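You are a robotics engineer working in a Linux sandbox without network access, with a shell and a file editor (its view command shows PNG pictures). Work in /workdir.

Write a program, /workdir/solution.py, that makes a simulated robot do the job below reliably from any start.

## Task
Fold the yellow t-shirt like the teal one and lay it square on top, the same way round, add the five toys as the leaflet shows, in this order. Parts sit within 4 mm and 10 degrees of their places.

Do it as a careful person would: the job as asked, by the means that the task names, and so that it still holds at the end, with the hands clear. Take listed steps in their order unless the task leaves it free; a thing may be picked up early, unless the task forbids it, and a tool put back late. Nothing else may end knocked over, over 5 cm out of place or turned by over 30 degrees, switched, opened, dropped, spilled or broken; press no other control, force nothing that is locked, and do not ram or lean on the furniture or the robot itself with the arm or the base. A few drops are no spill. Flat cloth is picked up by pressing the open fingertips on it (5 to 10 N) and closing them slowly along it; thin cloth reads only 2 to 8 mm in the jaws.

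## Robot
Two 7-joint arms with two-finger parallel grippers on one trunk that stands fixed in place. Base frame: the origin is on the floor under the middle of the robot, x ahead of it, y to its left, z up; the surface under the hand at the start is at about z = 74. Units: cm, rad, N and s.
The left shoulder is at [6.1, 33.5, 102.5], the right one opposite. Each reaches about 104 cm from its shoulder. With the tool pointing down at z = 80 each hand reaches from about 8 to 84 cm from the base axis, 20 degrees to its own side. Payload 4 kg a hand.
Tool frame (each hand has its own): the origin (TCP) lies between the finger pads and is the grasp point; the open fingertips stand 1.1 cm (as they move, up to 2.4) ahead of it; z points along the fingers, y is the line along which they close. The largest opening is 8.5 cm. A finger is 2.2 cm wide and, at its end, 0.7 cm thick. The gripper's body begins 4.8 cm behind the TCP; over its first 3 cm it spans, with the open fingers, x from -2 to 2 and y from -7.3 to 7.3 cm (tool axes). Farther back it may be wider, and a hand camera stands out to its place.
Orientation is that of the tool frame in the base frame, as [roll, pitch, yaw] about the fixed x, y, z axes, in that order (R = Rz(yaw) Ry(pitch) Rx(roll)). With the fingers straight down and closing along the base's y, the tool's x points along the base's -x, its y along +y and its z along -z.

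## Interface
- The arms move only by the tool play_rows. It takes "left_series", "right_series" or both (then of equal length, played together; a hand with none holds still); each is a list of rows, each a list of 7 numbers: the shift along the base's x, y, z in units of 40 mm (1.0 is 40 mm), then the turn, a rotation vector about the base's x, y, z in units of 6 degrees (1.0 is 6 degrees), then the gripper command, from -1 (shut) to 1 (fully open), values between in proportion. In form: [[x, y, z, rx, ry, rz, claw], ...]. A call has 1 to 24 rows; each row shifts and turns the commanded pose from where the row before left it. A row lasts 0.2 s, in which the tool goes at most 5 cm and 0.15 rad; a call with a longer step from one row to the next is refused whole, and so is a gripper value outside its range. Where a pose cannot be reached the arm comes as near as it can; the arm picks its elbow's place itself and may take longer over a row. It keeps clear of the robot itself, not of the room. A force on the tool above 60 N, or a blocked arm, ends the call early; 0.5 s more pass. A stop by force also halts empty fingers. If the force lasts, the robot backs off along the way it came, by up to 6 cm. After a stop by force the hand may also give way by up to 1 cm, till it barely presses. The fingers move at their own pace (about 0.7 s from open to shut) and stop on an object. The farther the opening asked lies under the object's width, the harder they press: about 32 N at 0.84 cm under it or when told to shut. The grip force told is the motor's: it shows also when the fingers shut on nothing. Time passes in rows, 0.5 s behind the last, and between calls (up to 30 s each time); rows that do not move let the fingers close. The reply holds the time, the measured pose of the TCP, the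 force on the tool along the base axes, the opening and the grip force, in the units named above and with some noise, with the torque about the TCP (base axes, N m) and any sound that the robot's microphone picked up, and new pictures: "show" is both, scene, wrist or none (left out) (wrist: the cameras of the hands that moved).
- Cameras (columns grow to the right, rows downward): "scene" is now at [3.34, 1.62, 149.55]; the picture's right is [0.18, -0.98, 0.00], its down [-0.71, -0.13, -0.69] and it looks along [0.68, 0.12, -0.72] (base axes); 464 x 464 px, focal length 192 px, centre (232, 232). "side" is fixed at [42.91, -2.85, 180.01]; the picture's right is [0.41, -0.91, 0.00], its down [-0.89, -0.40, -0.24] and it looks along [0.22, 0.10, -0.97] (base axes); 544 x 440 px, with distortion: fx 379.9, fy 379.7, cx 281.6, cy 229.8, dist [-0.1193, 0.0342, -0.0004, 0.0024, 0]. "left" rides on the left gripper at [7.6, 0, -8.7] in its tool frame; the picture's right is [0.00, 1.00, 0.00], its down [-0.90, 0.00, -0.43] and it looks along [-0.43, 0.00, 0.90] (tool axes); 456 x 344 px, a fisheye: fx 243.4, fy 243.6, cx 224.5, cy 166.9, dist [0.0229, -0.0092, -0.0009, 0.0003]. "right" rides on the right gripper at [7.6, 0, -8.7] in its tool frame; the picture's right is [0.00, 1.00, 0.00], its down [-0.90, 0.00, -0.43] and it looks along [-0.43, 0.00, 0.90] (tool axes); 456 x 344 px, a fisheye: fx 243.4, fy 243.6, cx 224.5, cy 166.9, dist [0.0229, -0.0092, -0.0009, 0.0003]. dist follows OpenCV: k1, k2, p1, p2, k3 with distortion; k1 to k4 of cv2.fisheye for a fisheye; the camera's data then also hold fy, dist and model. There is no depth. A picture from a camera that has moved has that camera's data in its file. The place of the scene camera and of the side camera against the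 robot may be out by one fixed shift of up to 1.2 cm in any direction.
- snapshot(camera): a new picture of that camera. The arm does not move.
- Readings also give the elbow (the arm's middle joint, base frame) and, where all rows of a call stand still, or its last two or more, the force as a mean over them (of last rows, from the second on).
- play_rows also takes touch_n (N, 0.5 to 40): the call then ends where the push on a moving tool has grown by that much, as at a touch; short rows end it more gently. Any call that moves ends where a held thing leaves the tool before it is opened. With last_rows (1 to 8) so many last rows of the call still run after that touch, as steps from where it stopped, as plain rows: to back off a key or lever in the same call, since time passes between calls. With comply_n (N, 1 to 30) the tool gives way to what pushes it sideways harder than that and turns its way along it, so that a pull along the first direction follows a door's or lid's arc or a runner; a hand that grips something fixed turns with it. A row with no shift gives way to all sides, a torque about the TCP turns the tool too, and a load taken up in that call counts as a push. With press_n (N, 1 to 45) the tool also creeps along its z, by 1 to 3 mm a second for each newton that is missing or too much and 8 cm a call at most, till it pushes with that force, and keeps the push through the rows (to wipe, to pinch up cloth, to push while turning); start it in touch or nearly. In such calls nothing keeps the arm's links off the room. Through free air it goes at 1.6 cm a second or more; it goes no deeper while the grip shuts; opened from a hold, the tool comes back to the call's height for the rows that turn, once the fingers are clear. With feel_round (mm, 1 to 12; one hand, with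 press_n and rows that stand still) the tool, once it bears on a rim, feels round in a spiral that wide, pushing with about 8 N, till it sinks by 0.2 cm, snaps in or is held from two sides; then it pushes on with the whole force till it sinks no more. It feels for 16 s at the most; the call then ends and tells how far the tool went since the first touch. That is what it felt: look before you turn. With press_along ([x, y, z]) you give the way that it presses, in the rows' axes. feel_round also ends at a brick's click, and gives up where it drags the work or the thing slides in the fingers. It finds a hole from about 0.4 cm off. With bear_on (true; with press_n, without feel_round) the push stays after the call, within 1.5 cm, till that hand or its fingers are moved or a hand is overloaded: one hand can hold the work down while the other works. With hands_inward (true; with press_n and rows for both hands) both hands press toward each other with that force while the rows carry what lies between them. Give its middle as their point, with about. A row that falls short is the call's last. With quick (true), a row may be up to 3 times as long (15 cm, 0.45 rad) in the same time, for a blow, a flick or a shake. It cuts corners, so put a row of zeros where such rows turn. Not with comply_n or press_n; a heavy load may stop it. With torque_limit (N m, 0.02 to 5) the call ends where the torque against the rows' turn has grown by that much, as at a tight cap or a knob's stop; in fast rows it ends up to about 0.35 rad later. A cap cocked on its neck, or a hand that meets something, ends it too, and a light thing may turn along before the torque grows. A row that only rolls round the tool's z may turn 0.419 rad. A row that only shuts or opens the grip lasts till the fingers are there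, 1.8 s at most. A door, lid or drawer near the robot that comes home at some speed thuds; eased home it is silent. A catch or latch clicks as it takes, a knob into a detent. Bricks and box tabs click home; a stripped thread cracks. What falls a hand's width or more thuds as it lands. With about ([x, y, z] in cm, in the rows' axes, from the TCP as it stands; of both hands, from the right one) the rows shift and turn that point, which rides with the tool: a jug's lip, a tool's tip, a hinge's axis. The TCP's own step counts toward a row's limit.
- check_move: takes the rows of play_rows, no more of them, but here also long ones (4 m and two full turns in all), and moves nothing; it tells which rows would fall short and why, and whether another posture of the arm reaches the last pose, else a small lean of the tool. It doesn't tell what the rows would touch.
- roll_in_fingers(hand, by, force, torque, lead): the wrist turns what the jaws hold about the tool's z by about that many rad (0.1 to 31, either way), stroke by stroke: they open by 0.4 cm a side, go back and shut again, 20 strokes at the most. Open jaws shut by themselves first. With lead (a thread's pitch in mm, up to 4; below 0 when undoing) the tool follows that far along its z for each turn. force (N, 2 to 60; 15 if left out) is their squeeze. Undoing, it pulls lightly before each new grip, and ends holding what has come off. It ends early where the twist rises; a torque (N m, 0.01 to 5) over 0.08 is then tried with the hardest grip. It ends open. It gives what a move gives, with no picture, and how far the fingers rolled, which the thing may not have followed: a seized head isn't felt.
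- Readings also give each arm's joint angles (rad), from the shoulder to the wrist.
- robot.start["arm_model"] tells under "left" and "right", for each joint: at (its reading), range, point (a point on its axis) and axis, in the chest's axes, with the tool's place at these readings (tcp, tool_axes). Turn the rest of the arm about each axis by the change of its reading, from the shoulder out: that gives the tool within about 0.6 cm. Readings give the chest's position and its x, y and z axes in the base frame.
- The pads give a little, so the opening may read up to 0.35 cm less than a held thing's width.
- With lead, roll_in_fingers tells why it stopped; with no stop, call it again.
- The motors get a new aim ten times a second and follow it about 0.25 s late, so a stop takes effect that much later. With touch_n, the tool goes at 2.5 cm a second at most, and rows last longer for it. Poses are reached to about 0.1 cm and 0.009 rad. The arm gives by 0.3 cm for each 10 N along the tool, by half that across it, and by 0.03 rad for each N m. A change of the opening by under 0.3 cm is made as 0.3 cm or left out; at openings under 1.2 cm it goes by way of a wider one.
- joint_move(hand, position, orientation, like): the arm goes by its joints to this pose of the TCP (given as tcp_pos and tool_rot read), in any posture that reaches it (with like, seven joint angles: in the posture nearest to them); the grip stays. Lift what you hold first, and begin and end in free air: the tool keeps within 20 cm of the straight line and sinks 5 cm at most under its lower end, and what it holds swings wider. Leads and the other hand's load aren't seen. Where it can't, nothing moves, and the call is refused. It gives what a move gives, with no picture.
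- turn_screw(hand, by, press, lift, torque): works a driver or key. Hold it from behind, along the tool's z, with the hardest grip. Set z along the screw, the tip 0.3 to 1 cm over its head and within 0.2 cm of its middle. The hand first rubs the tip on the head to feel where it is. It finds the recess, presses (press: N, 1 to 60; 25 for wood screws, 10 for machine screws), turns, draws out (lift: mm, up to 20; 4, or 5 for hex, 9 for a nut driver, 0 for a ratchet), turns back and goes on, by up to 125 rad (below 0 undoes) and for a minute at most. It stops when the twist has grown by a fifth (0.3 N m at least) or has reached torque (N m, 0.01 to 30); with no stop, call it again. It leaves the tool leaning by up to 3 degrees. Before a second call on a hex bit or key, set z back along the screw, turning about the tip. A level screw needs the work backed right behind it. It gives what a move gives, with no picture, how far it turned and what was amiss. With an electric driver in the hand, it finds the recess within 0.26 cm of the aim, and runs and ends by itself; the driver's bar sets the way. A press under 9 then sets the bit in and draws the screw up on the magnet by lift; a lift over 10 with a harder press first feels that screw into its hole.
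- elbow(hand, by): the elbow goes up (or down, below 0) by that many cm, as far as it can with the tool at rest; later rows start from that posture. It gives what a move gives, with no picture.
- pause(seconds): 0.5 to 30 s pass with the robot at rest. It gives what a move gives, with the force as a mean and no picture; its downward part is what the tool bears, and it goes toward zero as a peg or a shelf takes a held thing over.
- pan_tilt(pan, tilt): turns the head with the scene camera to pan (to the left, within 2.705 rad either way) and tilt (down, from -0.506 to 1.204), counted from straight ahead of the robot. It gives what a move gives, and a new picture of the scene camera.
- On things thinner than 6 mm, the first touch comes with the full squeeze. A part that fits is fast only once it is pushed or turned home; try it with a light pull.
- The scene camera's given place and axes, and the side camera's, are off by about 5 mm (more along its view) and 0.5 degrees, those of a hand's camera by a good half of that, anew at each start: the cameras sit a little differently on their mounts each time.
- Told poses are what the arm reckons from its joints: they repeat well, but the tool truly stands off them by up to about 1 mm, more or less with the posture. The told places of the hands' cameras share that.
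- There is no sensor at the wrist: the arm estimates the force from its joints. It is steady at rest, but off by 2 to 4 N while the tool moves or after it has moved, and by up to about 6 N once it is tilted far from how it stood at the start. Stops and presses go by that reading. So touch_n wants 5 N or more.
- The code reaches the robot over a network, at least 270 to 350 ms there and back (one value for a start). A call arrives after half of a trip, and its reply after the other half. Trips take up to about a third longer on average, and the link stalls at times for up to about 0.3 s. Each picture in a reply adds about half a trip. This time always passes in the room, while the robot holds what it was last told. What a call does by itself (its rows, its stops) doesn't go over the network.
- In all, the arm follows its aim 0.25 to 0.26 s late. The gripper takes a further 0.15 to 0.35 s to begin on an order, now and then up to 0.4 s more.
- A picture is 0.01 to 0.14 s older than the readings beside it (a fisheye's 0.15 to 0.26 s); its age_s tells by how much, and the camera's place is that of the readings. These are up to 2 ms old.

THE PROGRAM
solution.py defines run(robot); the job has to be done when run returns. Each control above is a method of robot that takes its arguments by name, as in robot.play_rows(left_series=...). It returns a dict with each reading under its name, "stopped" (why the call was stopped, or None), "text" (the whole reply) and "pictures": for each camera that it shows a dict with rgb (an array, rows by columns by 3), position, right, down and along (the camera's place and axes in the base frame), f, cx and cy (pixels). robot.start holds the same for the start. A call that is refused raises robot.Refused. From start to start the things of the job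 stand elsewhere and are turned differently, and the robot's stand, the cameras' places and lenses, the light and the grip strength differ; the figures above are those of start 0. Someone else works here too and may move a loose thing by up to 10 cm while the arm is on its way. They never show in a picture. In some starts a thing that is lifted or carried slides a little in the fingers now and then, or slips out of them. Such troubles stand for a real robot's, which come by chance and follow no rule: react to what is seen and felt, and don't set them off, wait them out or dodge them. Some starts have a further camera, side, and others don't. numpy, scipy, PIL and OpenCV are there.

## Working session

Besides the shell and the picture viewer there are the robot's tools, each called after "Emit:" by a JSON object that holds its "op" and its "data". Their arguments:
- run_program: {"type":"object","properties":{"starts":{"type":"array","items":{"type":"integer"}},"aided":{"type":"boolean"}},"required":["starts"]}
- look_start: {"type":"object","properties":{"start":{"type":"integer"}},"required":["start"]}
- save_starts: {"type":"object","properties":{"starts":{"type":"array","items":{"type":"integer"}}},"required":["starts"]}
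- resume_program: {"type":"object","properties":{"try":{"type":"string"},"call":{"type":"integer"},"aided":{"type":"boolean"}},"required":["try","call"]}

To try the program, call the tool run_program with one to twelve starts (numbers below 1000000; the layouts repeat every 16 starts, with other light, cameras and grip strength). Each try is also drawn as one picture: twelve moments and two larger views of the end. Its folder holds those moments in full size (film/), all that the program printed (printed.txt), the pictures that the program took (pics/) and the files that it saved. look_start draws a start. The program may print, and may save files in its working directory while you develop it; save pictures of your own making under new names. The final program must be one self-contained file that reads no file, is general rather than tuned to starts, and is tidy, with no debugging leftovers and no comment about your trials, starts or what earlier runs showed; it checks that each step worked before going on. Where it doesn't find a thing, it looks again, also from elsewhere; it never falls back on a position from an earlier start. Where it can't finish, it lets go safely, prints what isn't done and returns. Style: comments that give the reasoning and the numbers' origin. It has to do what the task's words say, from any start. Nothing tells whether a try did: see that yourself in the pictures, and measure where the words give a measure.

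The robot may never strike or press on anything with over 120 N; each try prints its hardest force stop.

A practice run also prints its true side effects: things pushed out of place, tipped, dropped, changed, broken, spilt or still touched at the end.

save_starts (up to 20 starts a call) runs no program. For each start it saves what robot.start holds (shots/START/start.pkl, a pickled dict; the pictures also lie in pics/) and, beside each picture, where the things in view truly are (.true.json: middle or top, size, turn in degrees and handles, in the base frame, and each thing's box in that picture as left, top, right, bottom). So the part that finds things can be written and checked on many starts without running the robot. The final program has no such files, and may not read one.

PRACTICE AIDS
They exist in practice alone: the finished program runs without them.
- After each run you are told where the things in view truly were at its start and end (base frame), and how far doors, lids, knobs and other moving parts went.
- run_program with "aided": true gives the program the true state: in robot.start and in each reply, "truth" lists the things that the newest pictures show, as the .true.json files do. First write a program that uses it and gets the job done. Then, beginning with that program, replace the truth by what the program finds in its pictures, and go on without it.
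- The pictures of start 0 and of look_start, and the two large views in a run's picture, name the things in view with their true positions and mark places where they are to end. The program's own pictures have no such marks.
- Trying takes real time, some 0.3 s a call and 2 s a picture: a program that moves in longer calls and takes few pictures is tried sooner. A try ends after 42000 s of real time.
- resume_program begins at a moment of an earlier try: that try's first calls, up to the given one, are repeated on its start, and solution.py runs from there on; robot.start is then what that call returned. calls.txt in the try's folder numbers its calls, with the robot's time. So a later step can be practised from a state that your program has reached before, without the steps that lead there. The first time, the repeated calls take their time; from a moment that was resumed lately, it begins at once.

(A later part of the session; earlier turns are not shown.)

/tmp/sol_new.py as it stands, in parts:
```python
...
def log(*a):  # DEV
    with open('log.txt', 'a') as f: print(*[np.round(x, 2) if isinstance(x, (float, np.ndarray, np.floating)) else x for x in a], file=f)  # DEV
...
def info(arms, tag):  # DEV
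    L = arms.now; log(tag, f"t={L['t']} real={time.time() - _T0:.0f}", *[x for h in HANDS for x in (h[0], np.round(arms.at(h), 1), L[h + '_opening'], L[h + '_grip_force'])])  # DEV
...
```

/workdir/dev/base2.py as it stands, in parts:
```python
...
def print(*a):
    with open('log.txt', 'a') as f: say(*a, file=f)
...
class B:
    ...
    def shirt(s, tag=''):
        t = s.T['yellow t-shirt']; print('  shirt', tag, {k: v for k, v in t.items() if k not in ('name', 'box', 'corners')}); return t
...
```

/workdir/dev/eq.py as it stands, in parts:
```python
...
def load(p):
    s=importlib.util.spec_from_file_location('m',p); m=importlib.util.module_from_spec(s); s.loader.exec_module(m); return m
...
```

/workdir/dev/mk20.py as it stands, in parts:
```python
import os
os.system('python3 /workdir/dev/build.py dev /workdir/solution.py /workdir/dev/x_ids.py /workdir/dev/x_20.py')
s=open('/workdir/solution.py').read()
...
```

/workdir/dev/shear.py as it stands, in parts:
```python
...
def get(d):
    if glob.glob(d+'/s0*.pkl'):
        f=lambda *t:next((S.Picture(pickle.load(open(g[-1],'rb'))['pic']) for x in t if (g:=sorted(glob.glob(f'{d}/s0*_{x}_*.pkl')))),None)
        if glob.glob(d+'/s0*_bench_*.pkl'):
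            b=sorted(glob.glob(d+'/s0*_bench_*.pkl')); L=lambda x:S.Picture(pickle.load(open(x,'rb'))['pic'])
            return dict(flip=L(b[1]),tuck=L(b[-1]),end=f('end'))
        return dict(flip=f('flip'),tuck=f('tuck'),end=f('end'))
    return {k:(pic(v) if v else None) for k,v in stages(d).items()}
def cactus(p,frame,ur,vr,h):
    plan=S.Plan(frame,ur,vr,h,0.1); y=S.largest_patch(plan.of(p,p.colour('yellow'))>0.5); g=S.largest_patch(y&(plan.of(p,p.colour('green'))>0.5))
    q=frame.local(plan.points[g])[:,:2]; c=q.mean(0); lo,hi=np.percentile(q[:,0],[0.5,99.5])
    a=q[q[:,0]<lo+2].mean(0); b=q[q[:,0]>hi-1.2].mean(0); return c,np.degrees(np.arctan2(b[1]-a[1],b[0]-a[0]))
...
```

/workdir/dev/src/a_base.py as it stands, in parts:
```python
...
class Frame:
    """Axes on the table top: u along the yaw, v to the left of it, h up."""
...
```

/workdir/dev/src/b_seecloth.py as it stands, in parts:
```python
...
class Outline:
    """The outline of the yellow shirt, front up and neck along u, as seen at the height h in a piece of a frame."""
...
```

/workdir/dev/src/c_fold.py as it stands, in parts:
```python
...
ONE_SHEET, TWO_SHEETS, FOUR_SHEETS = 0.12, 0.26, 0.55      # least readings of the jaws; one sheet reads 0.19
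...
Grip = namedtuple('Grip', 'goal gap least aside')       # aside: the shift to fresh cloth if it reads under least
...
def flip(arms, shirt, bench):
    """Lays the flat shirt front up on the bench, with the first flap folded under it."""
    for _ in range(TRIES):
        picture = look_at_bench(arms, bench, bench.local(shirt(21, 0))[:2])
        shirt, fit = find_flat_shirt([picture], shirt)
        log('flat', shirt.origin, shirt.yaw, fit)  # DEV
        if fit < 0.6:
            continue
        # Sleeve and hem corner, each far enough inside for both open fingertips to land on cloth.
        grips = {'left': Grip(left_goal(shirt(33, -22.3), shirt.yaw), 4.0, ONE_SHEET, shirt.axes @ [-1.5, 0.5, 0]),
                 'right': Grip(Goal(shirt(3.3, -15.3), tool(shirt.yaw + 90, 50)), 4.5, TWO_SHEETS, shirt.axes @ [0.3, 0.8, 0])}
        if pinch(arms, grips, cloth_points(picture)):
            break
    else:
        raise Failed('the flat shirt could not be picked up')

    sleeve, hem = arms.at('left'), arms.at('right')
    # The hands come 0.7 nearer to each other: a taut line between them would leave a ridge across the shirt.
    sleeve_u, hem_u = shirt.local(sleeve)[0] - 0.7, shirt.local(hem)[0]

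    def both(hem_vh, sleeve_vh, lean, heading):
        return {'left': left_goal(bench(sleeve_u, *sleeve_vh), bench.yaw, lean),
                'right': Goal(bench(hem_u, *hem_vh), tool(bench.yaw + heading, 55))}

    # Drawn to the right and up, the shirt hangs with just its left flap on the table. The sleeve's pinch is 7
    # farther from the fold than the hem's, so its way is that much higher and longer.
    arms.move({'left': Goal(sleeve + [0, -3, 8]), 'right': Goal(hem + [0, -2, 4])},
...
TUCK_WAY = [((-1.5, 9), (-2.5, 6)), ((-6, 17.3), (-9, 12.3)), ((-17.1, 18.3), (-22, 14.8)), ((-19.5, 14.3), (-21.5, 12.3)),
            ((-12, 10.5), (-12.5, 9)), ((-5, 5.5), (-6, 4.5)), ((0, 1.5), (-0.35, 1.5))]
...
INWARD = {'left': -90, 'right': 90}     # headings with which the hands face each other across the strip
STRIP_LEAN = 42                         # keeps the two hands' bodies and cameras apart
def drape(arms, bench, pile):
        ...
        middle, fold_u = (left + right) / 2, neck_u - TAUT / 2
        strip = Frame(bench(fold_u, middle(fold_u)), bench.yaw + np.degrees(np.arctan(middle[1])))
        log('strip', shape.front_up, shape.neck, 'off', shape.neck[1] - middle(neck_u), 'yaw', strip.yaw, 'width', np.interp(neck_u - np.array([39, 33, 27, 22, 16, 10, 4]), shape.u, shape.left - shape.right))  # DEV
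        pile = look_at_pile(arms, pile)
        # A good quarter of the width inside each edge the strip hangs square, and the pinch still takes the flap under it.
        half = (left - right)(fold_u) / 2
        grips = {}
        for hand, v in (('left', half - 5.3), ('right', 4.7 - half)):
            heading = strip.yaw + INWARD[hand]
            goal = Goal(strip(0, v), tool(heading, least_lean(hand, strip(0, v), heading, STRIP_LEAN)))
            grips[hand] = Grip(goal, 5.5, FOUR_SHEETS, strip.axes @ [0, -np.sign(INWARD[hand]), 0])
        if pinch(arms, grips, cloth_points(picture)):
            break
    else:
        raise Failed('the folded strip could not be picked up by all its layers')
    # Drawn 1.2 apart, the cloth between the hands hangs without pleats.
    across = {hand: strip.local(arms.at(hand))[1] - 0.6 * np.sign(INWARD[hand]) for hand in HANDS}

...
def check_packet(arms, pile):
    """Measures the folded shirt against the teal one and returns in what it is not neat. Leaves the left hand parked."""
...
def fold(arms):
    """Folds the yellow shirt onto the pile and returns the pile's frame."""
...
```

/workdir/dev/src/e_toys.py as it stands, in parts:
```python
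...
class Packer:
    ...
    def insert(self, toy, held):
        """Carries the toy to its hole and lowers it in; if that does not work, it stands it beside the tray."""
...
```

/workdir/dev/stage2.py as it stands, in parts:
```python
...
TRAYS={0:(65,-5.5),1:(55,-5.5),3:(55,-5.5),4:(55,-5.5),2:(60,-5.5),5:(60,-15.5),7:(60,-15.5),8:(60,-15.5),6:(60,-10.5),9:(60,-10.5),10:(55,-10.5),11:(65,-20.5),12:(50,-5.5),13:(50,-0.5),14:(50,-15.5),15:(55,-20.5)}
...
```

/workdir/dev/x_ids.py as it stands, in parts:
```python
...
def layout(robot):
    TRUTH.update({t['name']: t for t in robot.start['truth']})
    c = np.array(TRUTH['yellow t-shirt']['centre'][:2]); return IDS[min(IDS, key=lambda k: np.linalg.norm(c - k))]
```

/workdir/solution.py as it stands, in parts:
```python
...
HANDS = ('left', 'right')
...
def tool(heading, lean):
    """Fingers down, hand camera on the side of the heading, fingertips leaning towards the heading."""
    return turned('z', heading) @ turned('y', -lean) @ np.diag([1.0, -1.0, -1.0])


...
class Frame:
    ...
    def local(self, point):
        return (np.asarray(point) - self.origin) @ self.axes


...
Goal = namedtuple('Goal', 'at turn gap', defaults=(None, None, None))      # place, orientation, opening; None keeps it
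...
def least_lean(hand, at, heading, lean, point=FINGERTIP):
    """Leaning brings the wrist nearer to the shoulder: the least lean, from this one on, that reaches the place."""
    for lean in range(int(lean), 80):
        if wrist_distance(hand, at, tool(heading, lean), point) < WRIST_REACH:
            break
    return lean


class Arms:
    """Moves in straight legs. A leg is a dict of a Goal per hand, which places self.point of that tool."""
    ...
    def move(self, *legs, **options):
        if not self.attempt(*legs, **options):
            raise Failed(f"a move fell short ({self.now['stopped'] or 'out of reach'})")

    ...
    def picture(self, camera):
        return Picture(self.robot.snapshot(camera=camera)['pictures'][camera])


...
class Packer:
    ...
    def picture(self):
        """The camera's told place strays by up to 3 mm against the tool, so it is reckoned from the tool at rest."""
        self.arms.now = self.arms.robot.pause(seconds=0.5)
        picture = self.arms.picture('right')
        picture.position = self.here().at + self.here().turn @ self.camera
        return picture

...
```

View /workdir/view/end.png

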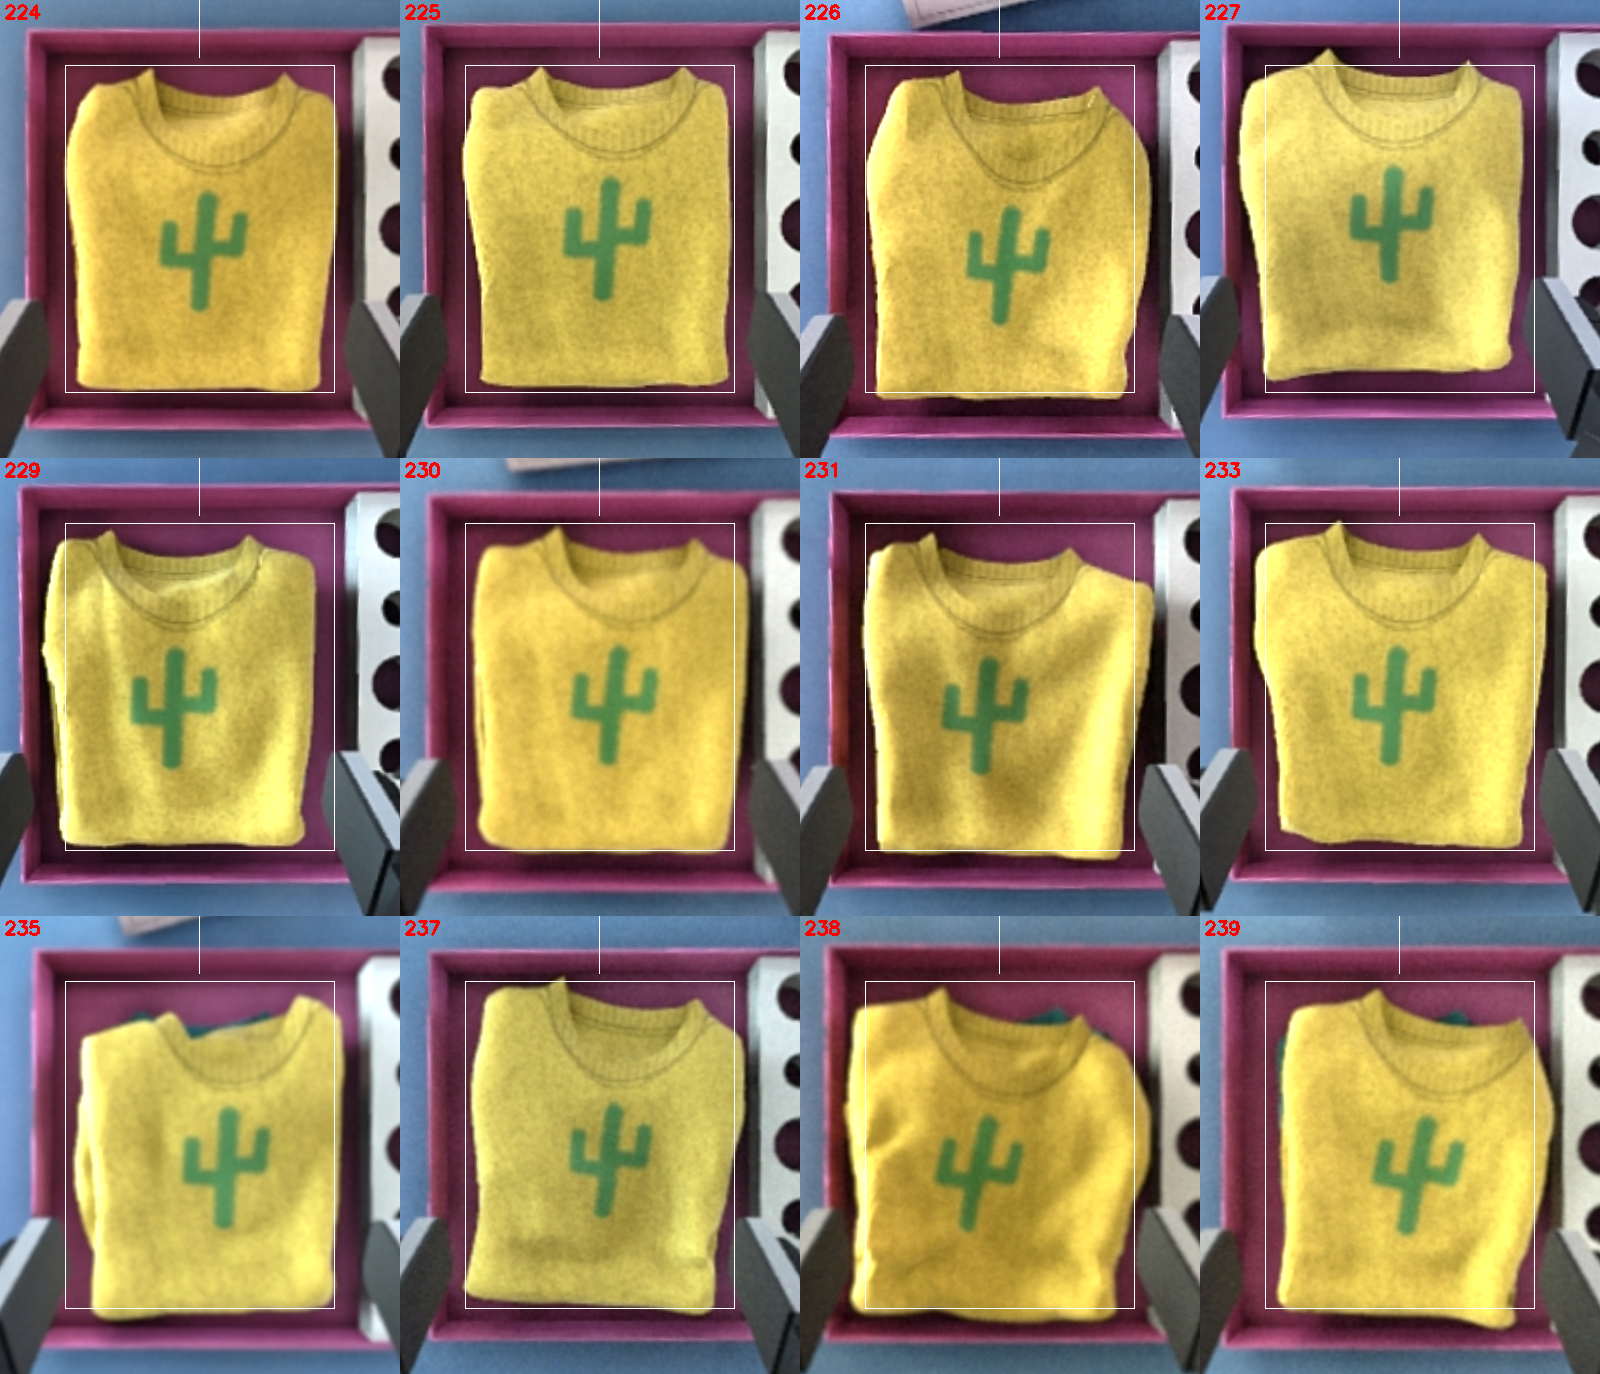

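View /workdir/view/flip.png

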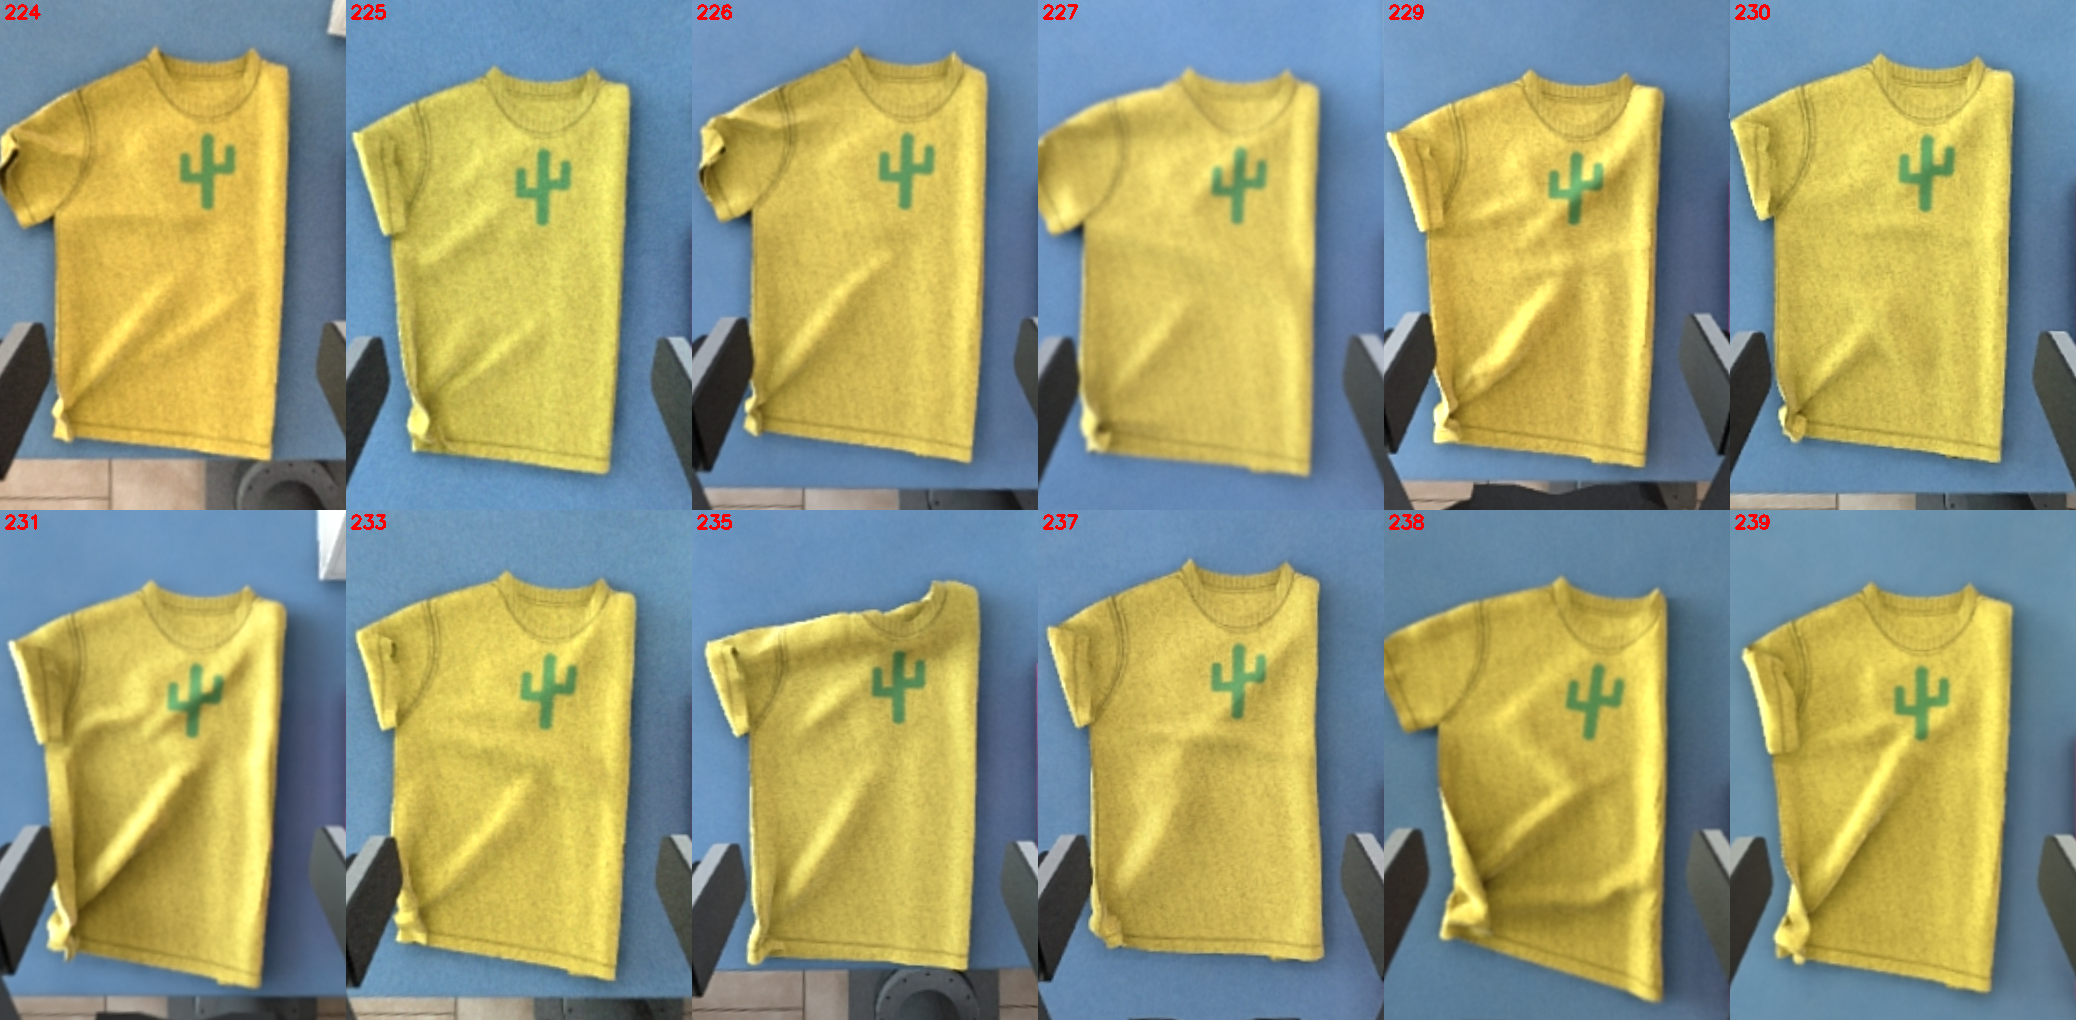

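```bash
cd /workdir; for d in runs/020_start*; do echo -n "${d##*start} "; grep -h -e '^flat' -e '^bench' -e '^flipped' $d/log.txt | tr '\n' ' ' | tr -s ' ' | cut -c1-200; echo; done
```

```text
224 bench [47.75 19.25 74. ] flat [54.73 41.61 74. ] -1.53 0.98 flipped True [41.15 7.4 ] -0.4 -0.27 [-0.37 -2.05] 

225 bench [46.5 19.25 74. ] flat [45.31 38.81 74. ] 9.7 0.95 flipped True [38.76 8.2 ] -1.9 -0.2 [ 0.5 -1.22] 

226 bench [46.5 18.76 74. ] flat [47.15 44.75 74. ] -3.52 0.96 flipped True [40.69 7. ] -0.2 -0.42 [-0.92 -1.99] 

227 bench [46.5 19.75 74. ] flat [43.91 38.37 74. ] 4.04 0.96 flipped True [38.54 7.4 ] -2.2 -0.32 [-0.42 -1.22] 

229 bench [46.5 9.89 74. ] flat [50.07 35.63 74. ] 1.64 0.91 flipped True [38.41 8. ] -1.2 -0.32 [ 0.18 -1.14] 

230 bench [46.5 14.28 74. ] flat [49.92 35.81 74. ] 11.56 0.95 flipped True [40.16 8. ] -0.47 -0.57 [-0.07 -1.05] 

231 bench [46.5 9.25 74. ] flat [44.82 32.89 74. ] 1.43 0.95 flipped True [38.17 8. ] -1.2 0.33 [ 0.83 -1.57] 

233 bench [46.5 14. 74. ] flat [50.77 36.88 74. ] -1.62 0.95 flipped True [39.12 7.4 ] -0.6 0.22 [ 0.12 -1.67] 

235 bench [47.69 3.75 74. ] flat [51.97 30.01 74. ] -2.97 0.94 flipped True [40.03 7.66] -1.0 -0.39 [-0.23 -1.09] 

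237 bench [46.5 24.26 74. ] flat [36.5 46.8 74. ] 0.0 0.93 flipped True [40.6 8. ] -0.4 -1.63 [-1.13 -0.37] 

238 bench [46.5 9.5 74. ] flat [36.35 30.25 74. ] 7.18 0.95 flipped True [38.27 5.4 ] -1.0 1.18 [-0.92 -1.42] 

239 bench [46.5 4.26 74. ] flat [41.32 27.62 74. ] 6.25 0.97 flipped True [38.23 9. ] -2.09 -0.99 [ 0.51 -1.17] 
```

```bash
cd /workdir; cat > /tmp/a1.py <<'E'
import sys; sys.path.insert(0,'/workdir/dev')
from shear import *
rows=[]
for run in sys.argv[1:]:
  for d in sorted(glob.glob(f'/workdir/runs/{run}_*')):
    n=int(d.split('start')[1]); t=TRAYS[n%16]; pile=S.Frame((t[0]-0.1,t[1]+3.2)); P=get(d)
    if P['end'] is None or P['tuck'] is None: continue
    bench=S.Frame((max(pile.origin[0]-17,46.5),pile.origin[1]+21.5))
    a=S.Outline(P['flip'],bench,(-10,52),(-10,42),0.7); b=S.Outline(P['tuck'],bench,(-10,52),(-12,36),0.9)
    ca,ta=cactus(P['flip'],bench,(10,45),(-12,36),0.7); cb,tb=cactus(P['tuck'],bench,(10,45),(-12,36),0.9)
    f=lambda s,e,k:np.interp(s.neck[0]-k,s.u,e)
    r=dict(nu=a.neck[0],nv=a.neck[1],R4=a.neck[1]-f(a,a.right,4),Rc=ca[1]-f(a,a.right,11),aR4=f(a,a.right,4),aR21=f(a,a.right,21),aR38=f(a,a.right,38),tilt=ta,dnu=b.neck[0]-a.neck[0],dnv=b.neck[1]-a.neck[1],dcv=cb[1]-ca[1],dtilt=tb-ta,
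       dR4=f(b,b.right,4)-f(a,a.right,4),dR21=f(b,b.right,21)-f(a,a.right,21),dR38=f(b,b.right,38)-f(a,a.right,38),bR=b.neck[1]-f(b,b.right,4),bL=f(b,b.left,4)-b.neck[1],w21=f(b,b.left,21)-f(b,b.right,21),w38=f(b,b.left,38)-f(b,b.right,38))
    if not rows: print(' '*8+' '.join(f'{k[:5]:>5}' for k in r))
    rows.append(r); print(run,f'{n:4}',' '.join(f'{v:5.1f}' for v in r.values()))
K=list(rows[0]); A=np.array([[r[k] for k in K] for r in rows]); print('mean    ',' '.join(f'{v:5.1f}' for v in A.mean(0))); print('sd      ',' '.join(f'{v:5.1f}' for v in A.std(0)))
E
cp /tmp/a1.py dev/tuckdiff.py; python3 /tmp/a1.py 018 019 020; grep -h '^heading' runs/020_start*/log.txt | tr '\n' ';'; echo; for d in runs/01[78]_start* runs/020_start*; do grep -m1 '^shut' $d/log.txt | sed 's/\[[^]]*\]//g' | awk '{printf "%s/%s ", $5, $8}'; done
```

```text
           nu    nv    R4    Rc   aR4  aR21  aR38  tilt   dnu   dnv   dcv dtilt   dR4  dR21  dR38    bR    bL   w21   w38
018  112  40.4   7.8   9.0   8.9  -1.2  -0.6   0.6  -1.8  -0.6  -0.0  -0.3   1.7  -0.2  -1.0  -2.2   9.2   8.4  16.8  16.4
018  113  40.4   8.0   8.8   8.6  -0.8  -0.4   0.2  -1.9  -0.3  -0.4  -0.0   0.5   0.4  -0.4  -1.2   8.0   8.4  16.4  16.2
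018  114  41.0   7.8   9.6   9.4  -1.8  -1.2  -0.2  -1.9  -0.8  -0.6  -0.5  -1.4   1.0   0.2  -0.8   8.0   9.2  16.8  17.4
018  115  40.1   8.2   9.0   8.7  -0.8  -0.2   0.6  -1.2   0.0  -0.4   0.1  -1.0   0.4  -0.6  -1.2   8.2   8.2  16.8  16.8
018  117  40.2   7.8   9.0   8.6  -1.2  -0.6   0.8  -0.7  -0.5  -0.0  -0.1   0.5   0.8  -0.6  -2.6   8.2   8.8  16.8  17.0
018  119  39.9   7.4   9.2   9.0  -1.8  -1.0  -0.2  -1.8  -0.1  -0.4  -0.4  -0.1   0.4  -0.4  -1.2   8.4   8.6  16.6  16.6
018  120  40.4   7.4   8.4   8.4  -1.0  -0.6  -0.0  -2.8  -0.7  -0.2   0.1  -0.0   0.4  -0.2  -1.2   7.8   8.8  16.8  17.2
018  123  40.1   6.8   8.7   9.1  -1.9  -1.2   0.1  -4.0  -1.4  -0.2  -0.3   2.4   0.1  -0.0  -0.3   8.4   8.4  16.2  15.4
018  124  41.6   7.4   8.8   8.6  -1.4  -1.4  -0.6  -0.2  -0.5  -0.4  -0.6  -0.4   0.8   0.4  -1.0   7.6   9.0  16.6  17.6
018  125  40.1   7.2   9.1   9.3  -1.9  -1.6  -1.4  -1.2  -0.5  -0.4   0.2  -1.1   0.5   0.2   0.2   8.2   8.2  16.8  16.6
018  126  41.2   8.6   9.2   8.8  -0.6  -1.0  -1.6   1.3   0.4  -1.2  -0.7  -2.4   1.0   1.0   1.0   7.0   9.2  16.2  17.4
018  127  39.7   7.0   8.6   9.0  -1.6  -1.1   0.2  -3.9  -1.4  -0.2   0.3  -1.5  -0.4  -1.1  -1.4   8.8   8.6  17.2  16.4
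019  208  40.3   7.2   9.0   8.8  -1.8  -1.2   0.4  -2.5  -1.7   0.2   0.8  -0.2   1.0  -0.0  -2.2   8.2   8.8  16.8  17.2
019  209  40.2   6.4   8.2   8.7  -1.8  -1.0   0.4  -5.0  -0.5  -0.4  -0.7   1.0  -0.2  -1.0  -2.8   8.0   8.6  16.2  16.4
019  210  40.6   6.8   8.8   8.9  -2.0  -1.8  -0.6  -1.7  -1.0   0.2   0.1   0.2   0.2  -0.2  -1.4   8.8   8.6  17.6  17.2
019  212  39.9   7.0   8.6   9.1  -1.6  -1.0  -0.0  -3.9  -0.5  -0.2   0.3  -0.1  -0.6  -0.6  -1.2   9.0   8.2  16.2  16.4
019  214  39.5   8.0   9.3   9.6  -1.3  -0.6   0.2  -2.3  -0.9   0.4   0.3  -0.2   1.3   0.8  -0.8   8.4   8.6  16.4  17.4
019  217  40.2   8.4   9.2   8.3  -0.8  -0.4  -0.6  -2.0   0.7  -0.8  -0.5   2.3   1.0   0.6   0.6   7.4   9.0  16.0  15.8
019  218  40.2   6.8   8.6   8.6  -1.8  -1.2  -0.0  -2.1  -0.2  -0.0   0.1   1.1  -0.2  -0.6  -1.6   8.8   8.2  16.6  16.2
019  219  39.6   7.2   8.8   8.8  -1.6  -0.8   0.4  -3.9  -0.4   0.2   0.2   0.5   0.4  -0.4  -0.8   8.6   8.0  16.8  16.6
019  220  39.3   8.0   9.0   9.1  -1.0  -0.4  -0.0  -5.0  -0.4  -0.4  -0.1   0.7  -0.0  -0.4  -1.0   8.6   8.8  16.8  16.8
019  221  40.4   8.0   8.6   8.3  -0.6  -0.8  -1.4  -0.9   0.5  -0.8  -0.9  -0.1   0.8   0.6   0.6   7.0   9.0  15.8  16.4
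019  223  40.2   8.2   9.2   9.1  -1.0  -0.8   0.2  -2.4  -1.2  -0.6  -0.1  -0.9   1.0   0.4  -1.2   7.6   8.4  16.4  17.0
020  224  41.0   7.6   9.2   8.8  -1.6  -1.2  -0.2   0.0  -1.0  -0.6  -0.5  -1.0   0.5  -0.5  -1.8   8.1   8.8  16.7  16.6
020  225  38.7   8.4   9.4   8.9  -1.0  -0.2   0.8  -1.5   0.2  -0.2  -0.1   0.7   1.0  -0.0  -1.6   8.2   8.8  16.4  16.6
020  226  40.7   6.6   8.8   8.6  -2.2  -2.0  -1.2  -1.7  -1.8  -0.0   0.1  -0.9   0.6  -0.0  -0.4   8.2   8.0  16.8  15.9
020  227  38.5   8.0   8.6   8.3  -0.6  -0.2  -0.0  -2.4  -1.4  -0.2  -0.2   1.9   0.6  -0.8  -2.0   7.8   8.4  17.0  17.8
020  229  38.4   8.6   9.0   8.9  -0.4   0.4   1.4  -3.2  -0.2   0.4   0.4   0.2   0.8  -0.0  -1.4   8.6   8.0  16.0  16.2
020  230  40.2   8.2   9.2   9.2  -1.0  -0.4   0.2  -2.3  -1.5  -1.0  -0.7  -0.1   0.7  -0.4  -1.0   7.5   9.4  16.9  16.8
020  231  38.2   8.0   9.2   9.4  -1.2  -0.2   1.0  -4.9  -1.5  -0.0   0.4   0.2   0.8  -0.2  -0.8   8.4   8.2  16.6  16.2
020  233  39.1   7.2   8.8   9.2  -1.6  -1.0   0.2  -4.7  -0.1  -0.2   0.2   1.8   0.2  -0.2  -1.6   8.4   8.4  16.4  16.6
020  235  39.8   7.2   8.6   8.5  -1.4  -1.0  -0.6  -4.6  -0.4  -0.5  -0.6   4.8   0.7  -0.2  -0.4   7.5   9.3  16.6  15.8
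020  237  40.6   8.0   8.6   8.5  -0.6  -0.4  -1.0  -3.2  -1.2  -0.2  -0.5   1.9   0.4  -0.8  -1.8   8.0   8.4  16.6  16.6
020  238  38.3   5.8   6.8   7.9  -1.0  -1.0  -0.4  -8.1  -0.5  -0.6   0.3  -0.8  -2.6  -1.8  -3.0   8.8   8.8  17.2  17.8
020  239  38.2   9.0   9.8   9.5  -0.8  -0.2   1.0  -0.1  -1.9  -1.0  -0.4  -3.3   1.4   0.8  -0.8   7.4   9.6  16.0  16.0
mean      39.9   7.6   8.9   8.8  -1.3  -0.8  -0.0  -2.5  -0.7  -0.3  -0.1   0.2   0.4  -0.2  -1.2   8.1   8.6  16.6  16.7
sd         0.8   0.7   0.5   0.4   0.5   0.5   0.7   1.8   0.7   0.4   0.4   1.5   0.7   0.6   0.9   0.5   0.4   0.4   0.6
heading 25 slack 0.95 shift -0.25;heading 15 slack 1.85 shift 0.4;heading 15 slack 1.61 shift -1.09;heading 25 slack 1.76 shift -0.35;heading 15 slack 2.89 shift 0.79;heading 15 slack 1.86 shift -0.91;heading 15 slack 3.13 shift -0.45;heading 15 slack 2.78 shift 0.5;heading 15 slack 1.47 shift 0.33;heading 25 slack 1.5 shift -0.78;heading 15 slack 3.23 shift 0.5;heading 15 slack 2.19 shift -1.25;
0.49/0.3 0.31/0.56 0.48/0.56 0.29/0.65 0.36/0.4 0.32/0.61 0.35/0.43 0.48/0.24 0.38/0.32 0.27/0.32 0.43/0.47 0.55/0.55 0.57/0.68 0.37/0.43 0.48/0.56 0.29/0.29 0.32/0.4 0.29/0.55 0.35/0.41 0.37/0.51 0.38/0.29 0.27/0.32 0.47/0.53 0.48/0.36 0.44/0.44 0.56/0.59 0.4/0.28 0.36/0.41 0.48/0.68 0.4/0.32 0.27/0.3 0.32/0.37 0.36/0.48 0.37/0.53 0.36/0.24 0.3/0.55 
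```

```bash
cd /workdir; cat dev/x_ids.py | cut -c1-300 | head -20; cat dev/build.py; ls /tmp/t*.py; cat dev/eq.py | head -60
```

```text
IDS = {(77.9, 41.2): 0, (68.3, 42.2): 1, (70.1, 43.5): 2, (67.3, 39.9): 3, (65.6, 42.5): 4, (72.8, 36.1): 5, (72.9, 40.0): 6, (67.6, 33.2): 7, (66.7, 29.1): 8, (73.8, 36.0): 9, (65.6, 34.9): 10, (75.4, 28.4): 11, (56.4, 43.8): 12, (59.9, 46.6): 13, (58.8, 33.3): 14, (64.4, 29.7): 15}
def layout(robot):
    TRUTH.update({t['name']: t for t in robot.start['truth']})
    c = np.array(TRUTH['yellow t-shirt']['centre'][:2]); return IDS[min(IDS, key=lambda k: np.linalg.norm(c - k))]
import sys, glob, re
# build.py final|dev out [extra files]
mode, out = sys.argv[1], sys.argv[2]
text = ''.join(open(f).read() for f in sorted(glob.glob('/workdir/dev/src/*.py')) + sys.argv[3:])
lines = []
for l in text.split('\n'):
    if mode == 'final':
        if l.endswith('# DEV'): continue
        l = l.replace('#FINAL ', '')
        l = re.sub(r"(\.picture\([^,()]+), f?'[^']*'\)", r'\1)', l)
        l = re.sub(r"self\.picture\('[a-z]*'\)", 'self.picture()', l)
    elif '#FINAL' in l: continue
    lines.append(l)
open(out, 'w').write('\n'.join(lines))
/tmp/t.py
/tmp/t1.py
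/tmp/t10.py
/tmp/t11.py
/tmp/t12.py
/tmp/t2.py
/tmp/t3.py
/tmp/t4.py
/tmp/t5.py
/tmp/t6.py
/tmp/t7.py
/tmp/ts.py
import sys,pickle,glob,os,numpy as np,importlib.util
from scipy.spatial.transform import Rotation as R
os.makedirs('/tmp/mock',exist_ok=True); os.chdir('/tmp/mock')
src=open('/workdir/dev/mock.py').read(); exec(src[src.index('class M'):src.index('    def snapshot')])
def load(p):
    s=importlib.util.spec_from_file_location('m',p); m=importlib.util.module_from_spec(s); s.loader.exec_module(m); return m
def trace(path,run):
    S=load(path); files=[f for f in sorted(glob.glob(f'/workdir/runs/{run}/s0*.pkl')) if '_over_' not in f]; T=[]
    class N(M):
        def snapshot(s,camera):
            if camera=='scene': return {'pictures':{camera:s.start['pictures']['scene']}}
            f=files.pop(0); assert f.endswith(camera+'.pkl'),(f,camera)
            return {'pictures':{camera:pickle.load(open(f,'rb'))['pic']}}
        def play_rows(s,**k):
            T.append({a:b for a,b in k.items()}); r=M.play_rows(s,**k)
            return r
    r=N(); r.start=pickle.load(open(f'/workdir/shots/{int(run.split("start")[1])%16}/start.pkl','rb')); r.st={k:v for k,v in r.start.items() if k!='pictures'}
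    a=S.Arms(r); p=S.fold(a); print(S.check_packet(a,p)); return T
for run in ('018_start115','018_start123'):
    A,B=trace(sys.argv[1],run),trace(sys.argv[2],run); print(len(A),len(B))
    for i,(a,b) in enumerate(zip(A,B)):
        assert a.keys()==b.keys(),(i,a.keys(),b.keys())
        for k in a:
            if k=='show': continue
            if np.shape(a[k])!=np.shape(b[k]) or np.abs(np.array(a[k])-np.array(b[k])).max()>1e-6: print('diff',i,k,np.shape(a[k]),np.shape(b[k]), np.shape(a[k])==np.shape(b[k]) and np.abs(np.array(a[k])-np.array(b[k])).max())
```

```bash
cd /workdir; python3 - <<'E'
import re
p='dev/src/c_fold.py'; s=open(p).read()
a="""                 'right': Grip(Goal(shirt(3.3, -15.3), tool(shirt.yaw + 90, 50)), 4.5, TWO_SHEETS, shirt.axes @ [0.3, 0.8, 0])}"""
b="""                 'right': Grip(Goal(shirt(3.3, -15.3), tool(shirt.yaw + 90, 50)), 4.5, ONE_SHEET, shirt.axes @ [0.3, 0.8, 0])}"""
assert a in s; s=s.replace(a,b)
s=s.replace("""        # Sleeve and hem corner, each far enough inside for both open fingertips to land on cloth.
""","""        # Sleeve and hem corner, each far enough inside for both open fingertips to land on cloth. So near
        # to a seam, the upper sheet brings the lower one along.
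""")
open(p,'w').write(s)
E
cat > dev/x_21.py <<'E'
X = dict(A=0, B=0, C=0, D=0)
FOLDS = {0: (0, 0, -3, 8.6), 1: (1.5, 0, -3, 7.9), 2: (0, 1.2, -3, 7.9), 3: (1.5, 1.2, -3, 8.6), 5: (0, 0, -6, 7.9), 6: (1.5, 0, -6, 8.6), 7: (0, 1.2, -6, 8.6), 9: (1.5, 1.2, -6, 7.9),
         11: (1.5, 0, -3, 7.9), 13: (0, 0, -6, 8.6), 14: (1.5, 1.2, -6, 8.6), 15: (0, 1.2, -3, 7.9)}
def pat(arms, pile, depth):
    def both(v, h):
        leg = {}
        for hand, side in zip(HANDS, (1, -1)):
            at, heading = pile(5, side * v, h), pile.yaw + INWARD[hand]
            leg[hand] = Goal(at, tool(heading, least_lean(hand, pile(5, side * 10, 3), heading, 25)), 4.0)
        return leg
    arms.move({'right': both(13, 14)['right']}); arms.move({'left': both(13, 14)['left']})
    arms.move(both(13, 4.5), step=2)
    arms.move(both(11.8, 4.0), both(depth + 2, 3.2), step=0.5); info(arms, 'pat'); log(arms.now['left_ft_force'], arms.now['right_ft_force'])
    arms.move(both(11.8, 4.0), both(13, 5), both(13, 14), step=1.5)
def run(robot):
    arms = Arms(robot); k = layout(robot); X.update(zip('ABCD', FOLDS[k])); log(k, X)
    TUCK_WAY[-1] = ((0, 1.5), (-0.35 + X['B'], 1.5))
    try:
        pile = fold(arms)
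        print(X, check_packet(arms, pile))
        pat(arms, pile, X['D'])
        print(check_packet(arms, pile))
        info(arms, 'DONE')
    except (Failed, robot.Refused) as e:
        print('FAILED', e); info(arms, 'failed'); arms.picture('scene', 'failed')
E
cat > dev/mk21.py <<'E'
import os
os.system('python3 /workdir/dev/build.py dev /workdir/solution.py /workdir/dev/x_ids.py /workdir/dev/x_21.py')
s=open('/workdir/solution.py').read()
def sub(a,b):
    global s; assert s.count(a)==1,a; s=s.replace(a,b)
sub("shirt.local(sleeve)[0] - 0.7, shirt.local(hem)[0]","shirt.local(sleeve)[0] - 0.7, shirt.local(hem)[0] + X['A']")
sub("""            heading = strip.yaw + INWARD[hand]
            goal = Goal(strip(0, v), tool(heading, least_lean(hand, strip(0, v), heading, STRIP_LEAN)))""",
"""            heading, at = strip.yaw + INWARD[hand] + X['C'], strip(-v * np.radians(X['C']), v)
            goal = Goal(at, tool(heading, least_lean(hand, at, heading, STRIP_LEAN)))""")
open('/workdir/solution.py','w').write(s)
E
cp solution.py dev/sol_after020.py; python3 dev/mk21.py; cat > /tmp/m21.py <<'E'
import sys,pickle,glob,os,numpy as np,importlib.util
from scipy.spatial.transform import Rotation as R
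os.makedirs('/tmp/mock',exist_ok=True); os.chdir('/tmp/mock'); sys.path.insert(0,'/workdir')
src=open('/workdir/dev/mock.py').read(); exec(src[src.index('class M'):src.index('    def snapshot')])
import solution as S
run='020_start235'
files=[f for f in sorted(glob.glob(f'/workdir/runs/{run}/s0*.pkl'))]; end=[f for f in files if '_end_' in f][0]; files=files[:files.index(end)+1]+[end]
class N(M):
    def snapshot(s,camera):
        if camera=='scene': return {'pictures':{camera:s.start['pictures']['scene']}}
        f=files.pop(0); assert f.endswith(camera+'.pkl'),(f,camera)
        return {'pictures':{camera:pickle.load(open(f,'rb'))['pic']}}
r=N(); r.start=pickle.load(open(f'/workdir/shots/11/start.pkl','rb')); r.st={k:v for k,v in r.start.items() if k!='pictures'}
S.layout=lambda r:11
S.run(r); print(open('log.txt').read()[-900:])
E
python3 /tmp/m21.py
```

```text
{'A': 1.5, 'B': 0, 'C': -3, 'D': 7.9} ['a part sticks out by 1.6 cm']
['a part sticks out by 1.6 cm']
5] 0.6 0.0 r [48.6 17.  75.5] 0.6 0.1
strip True [39.58  7.17] off -0.85 yaw 1.35 width [16.   16.38 16.4  16.6  16.4  16.6  16.62]
pile [ 64.51 -17.74  74.  ] -0.02 0.76
  bare 0 of 475
shut t=78.00000000000001 real=1 l [66.2 14.2 74.4] 0.6 0.0 r [66.   7.7 74.4] 0.6 0.1
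laid t=90.40000000000002 real=1 l [ 55.5 -14.   78.6] 0.6 0.0 r [ 55.5 -21.7  78.6] 0.6 0.1
packet True [-0.65 -0.25  0.55  0.35] {'an edge is off by': 0.65, 'its size is off by': 0.1, 'its collar is off the middle by': 2.0, 'a part sticks out by': 1.6}
pat t=106.20000000000003 real=1 l [69.5 -7.8 77.2] 4.0 0.0 r [ 69.5 -27.6  77.2] 4.0 0.1
[0.0, 0.0, 0.0] [0.0, 0.0, 0.0]
packet True [-0.65 -0.25  0.55  0.35] {'an edge is off by': 0.65, 'its size is off by': 0.1, 'its collar is off the middle by': 2.0, 'a part sticks out by': 1.6}
DONE t=112.40000000000003 real=1 l [59.5 18.3 99. ] 8.5 0.0 r [ 60.8 -17.7  95.1] 8.5 0.1
```

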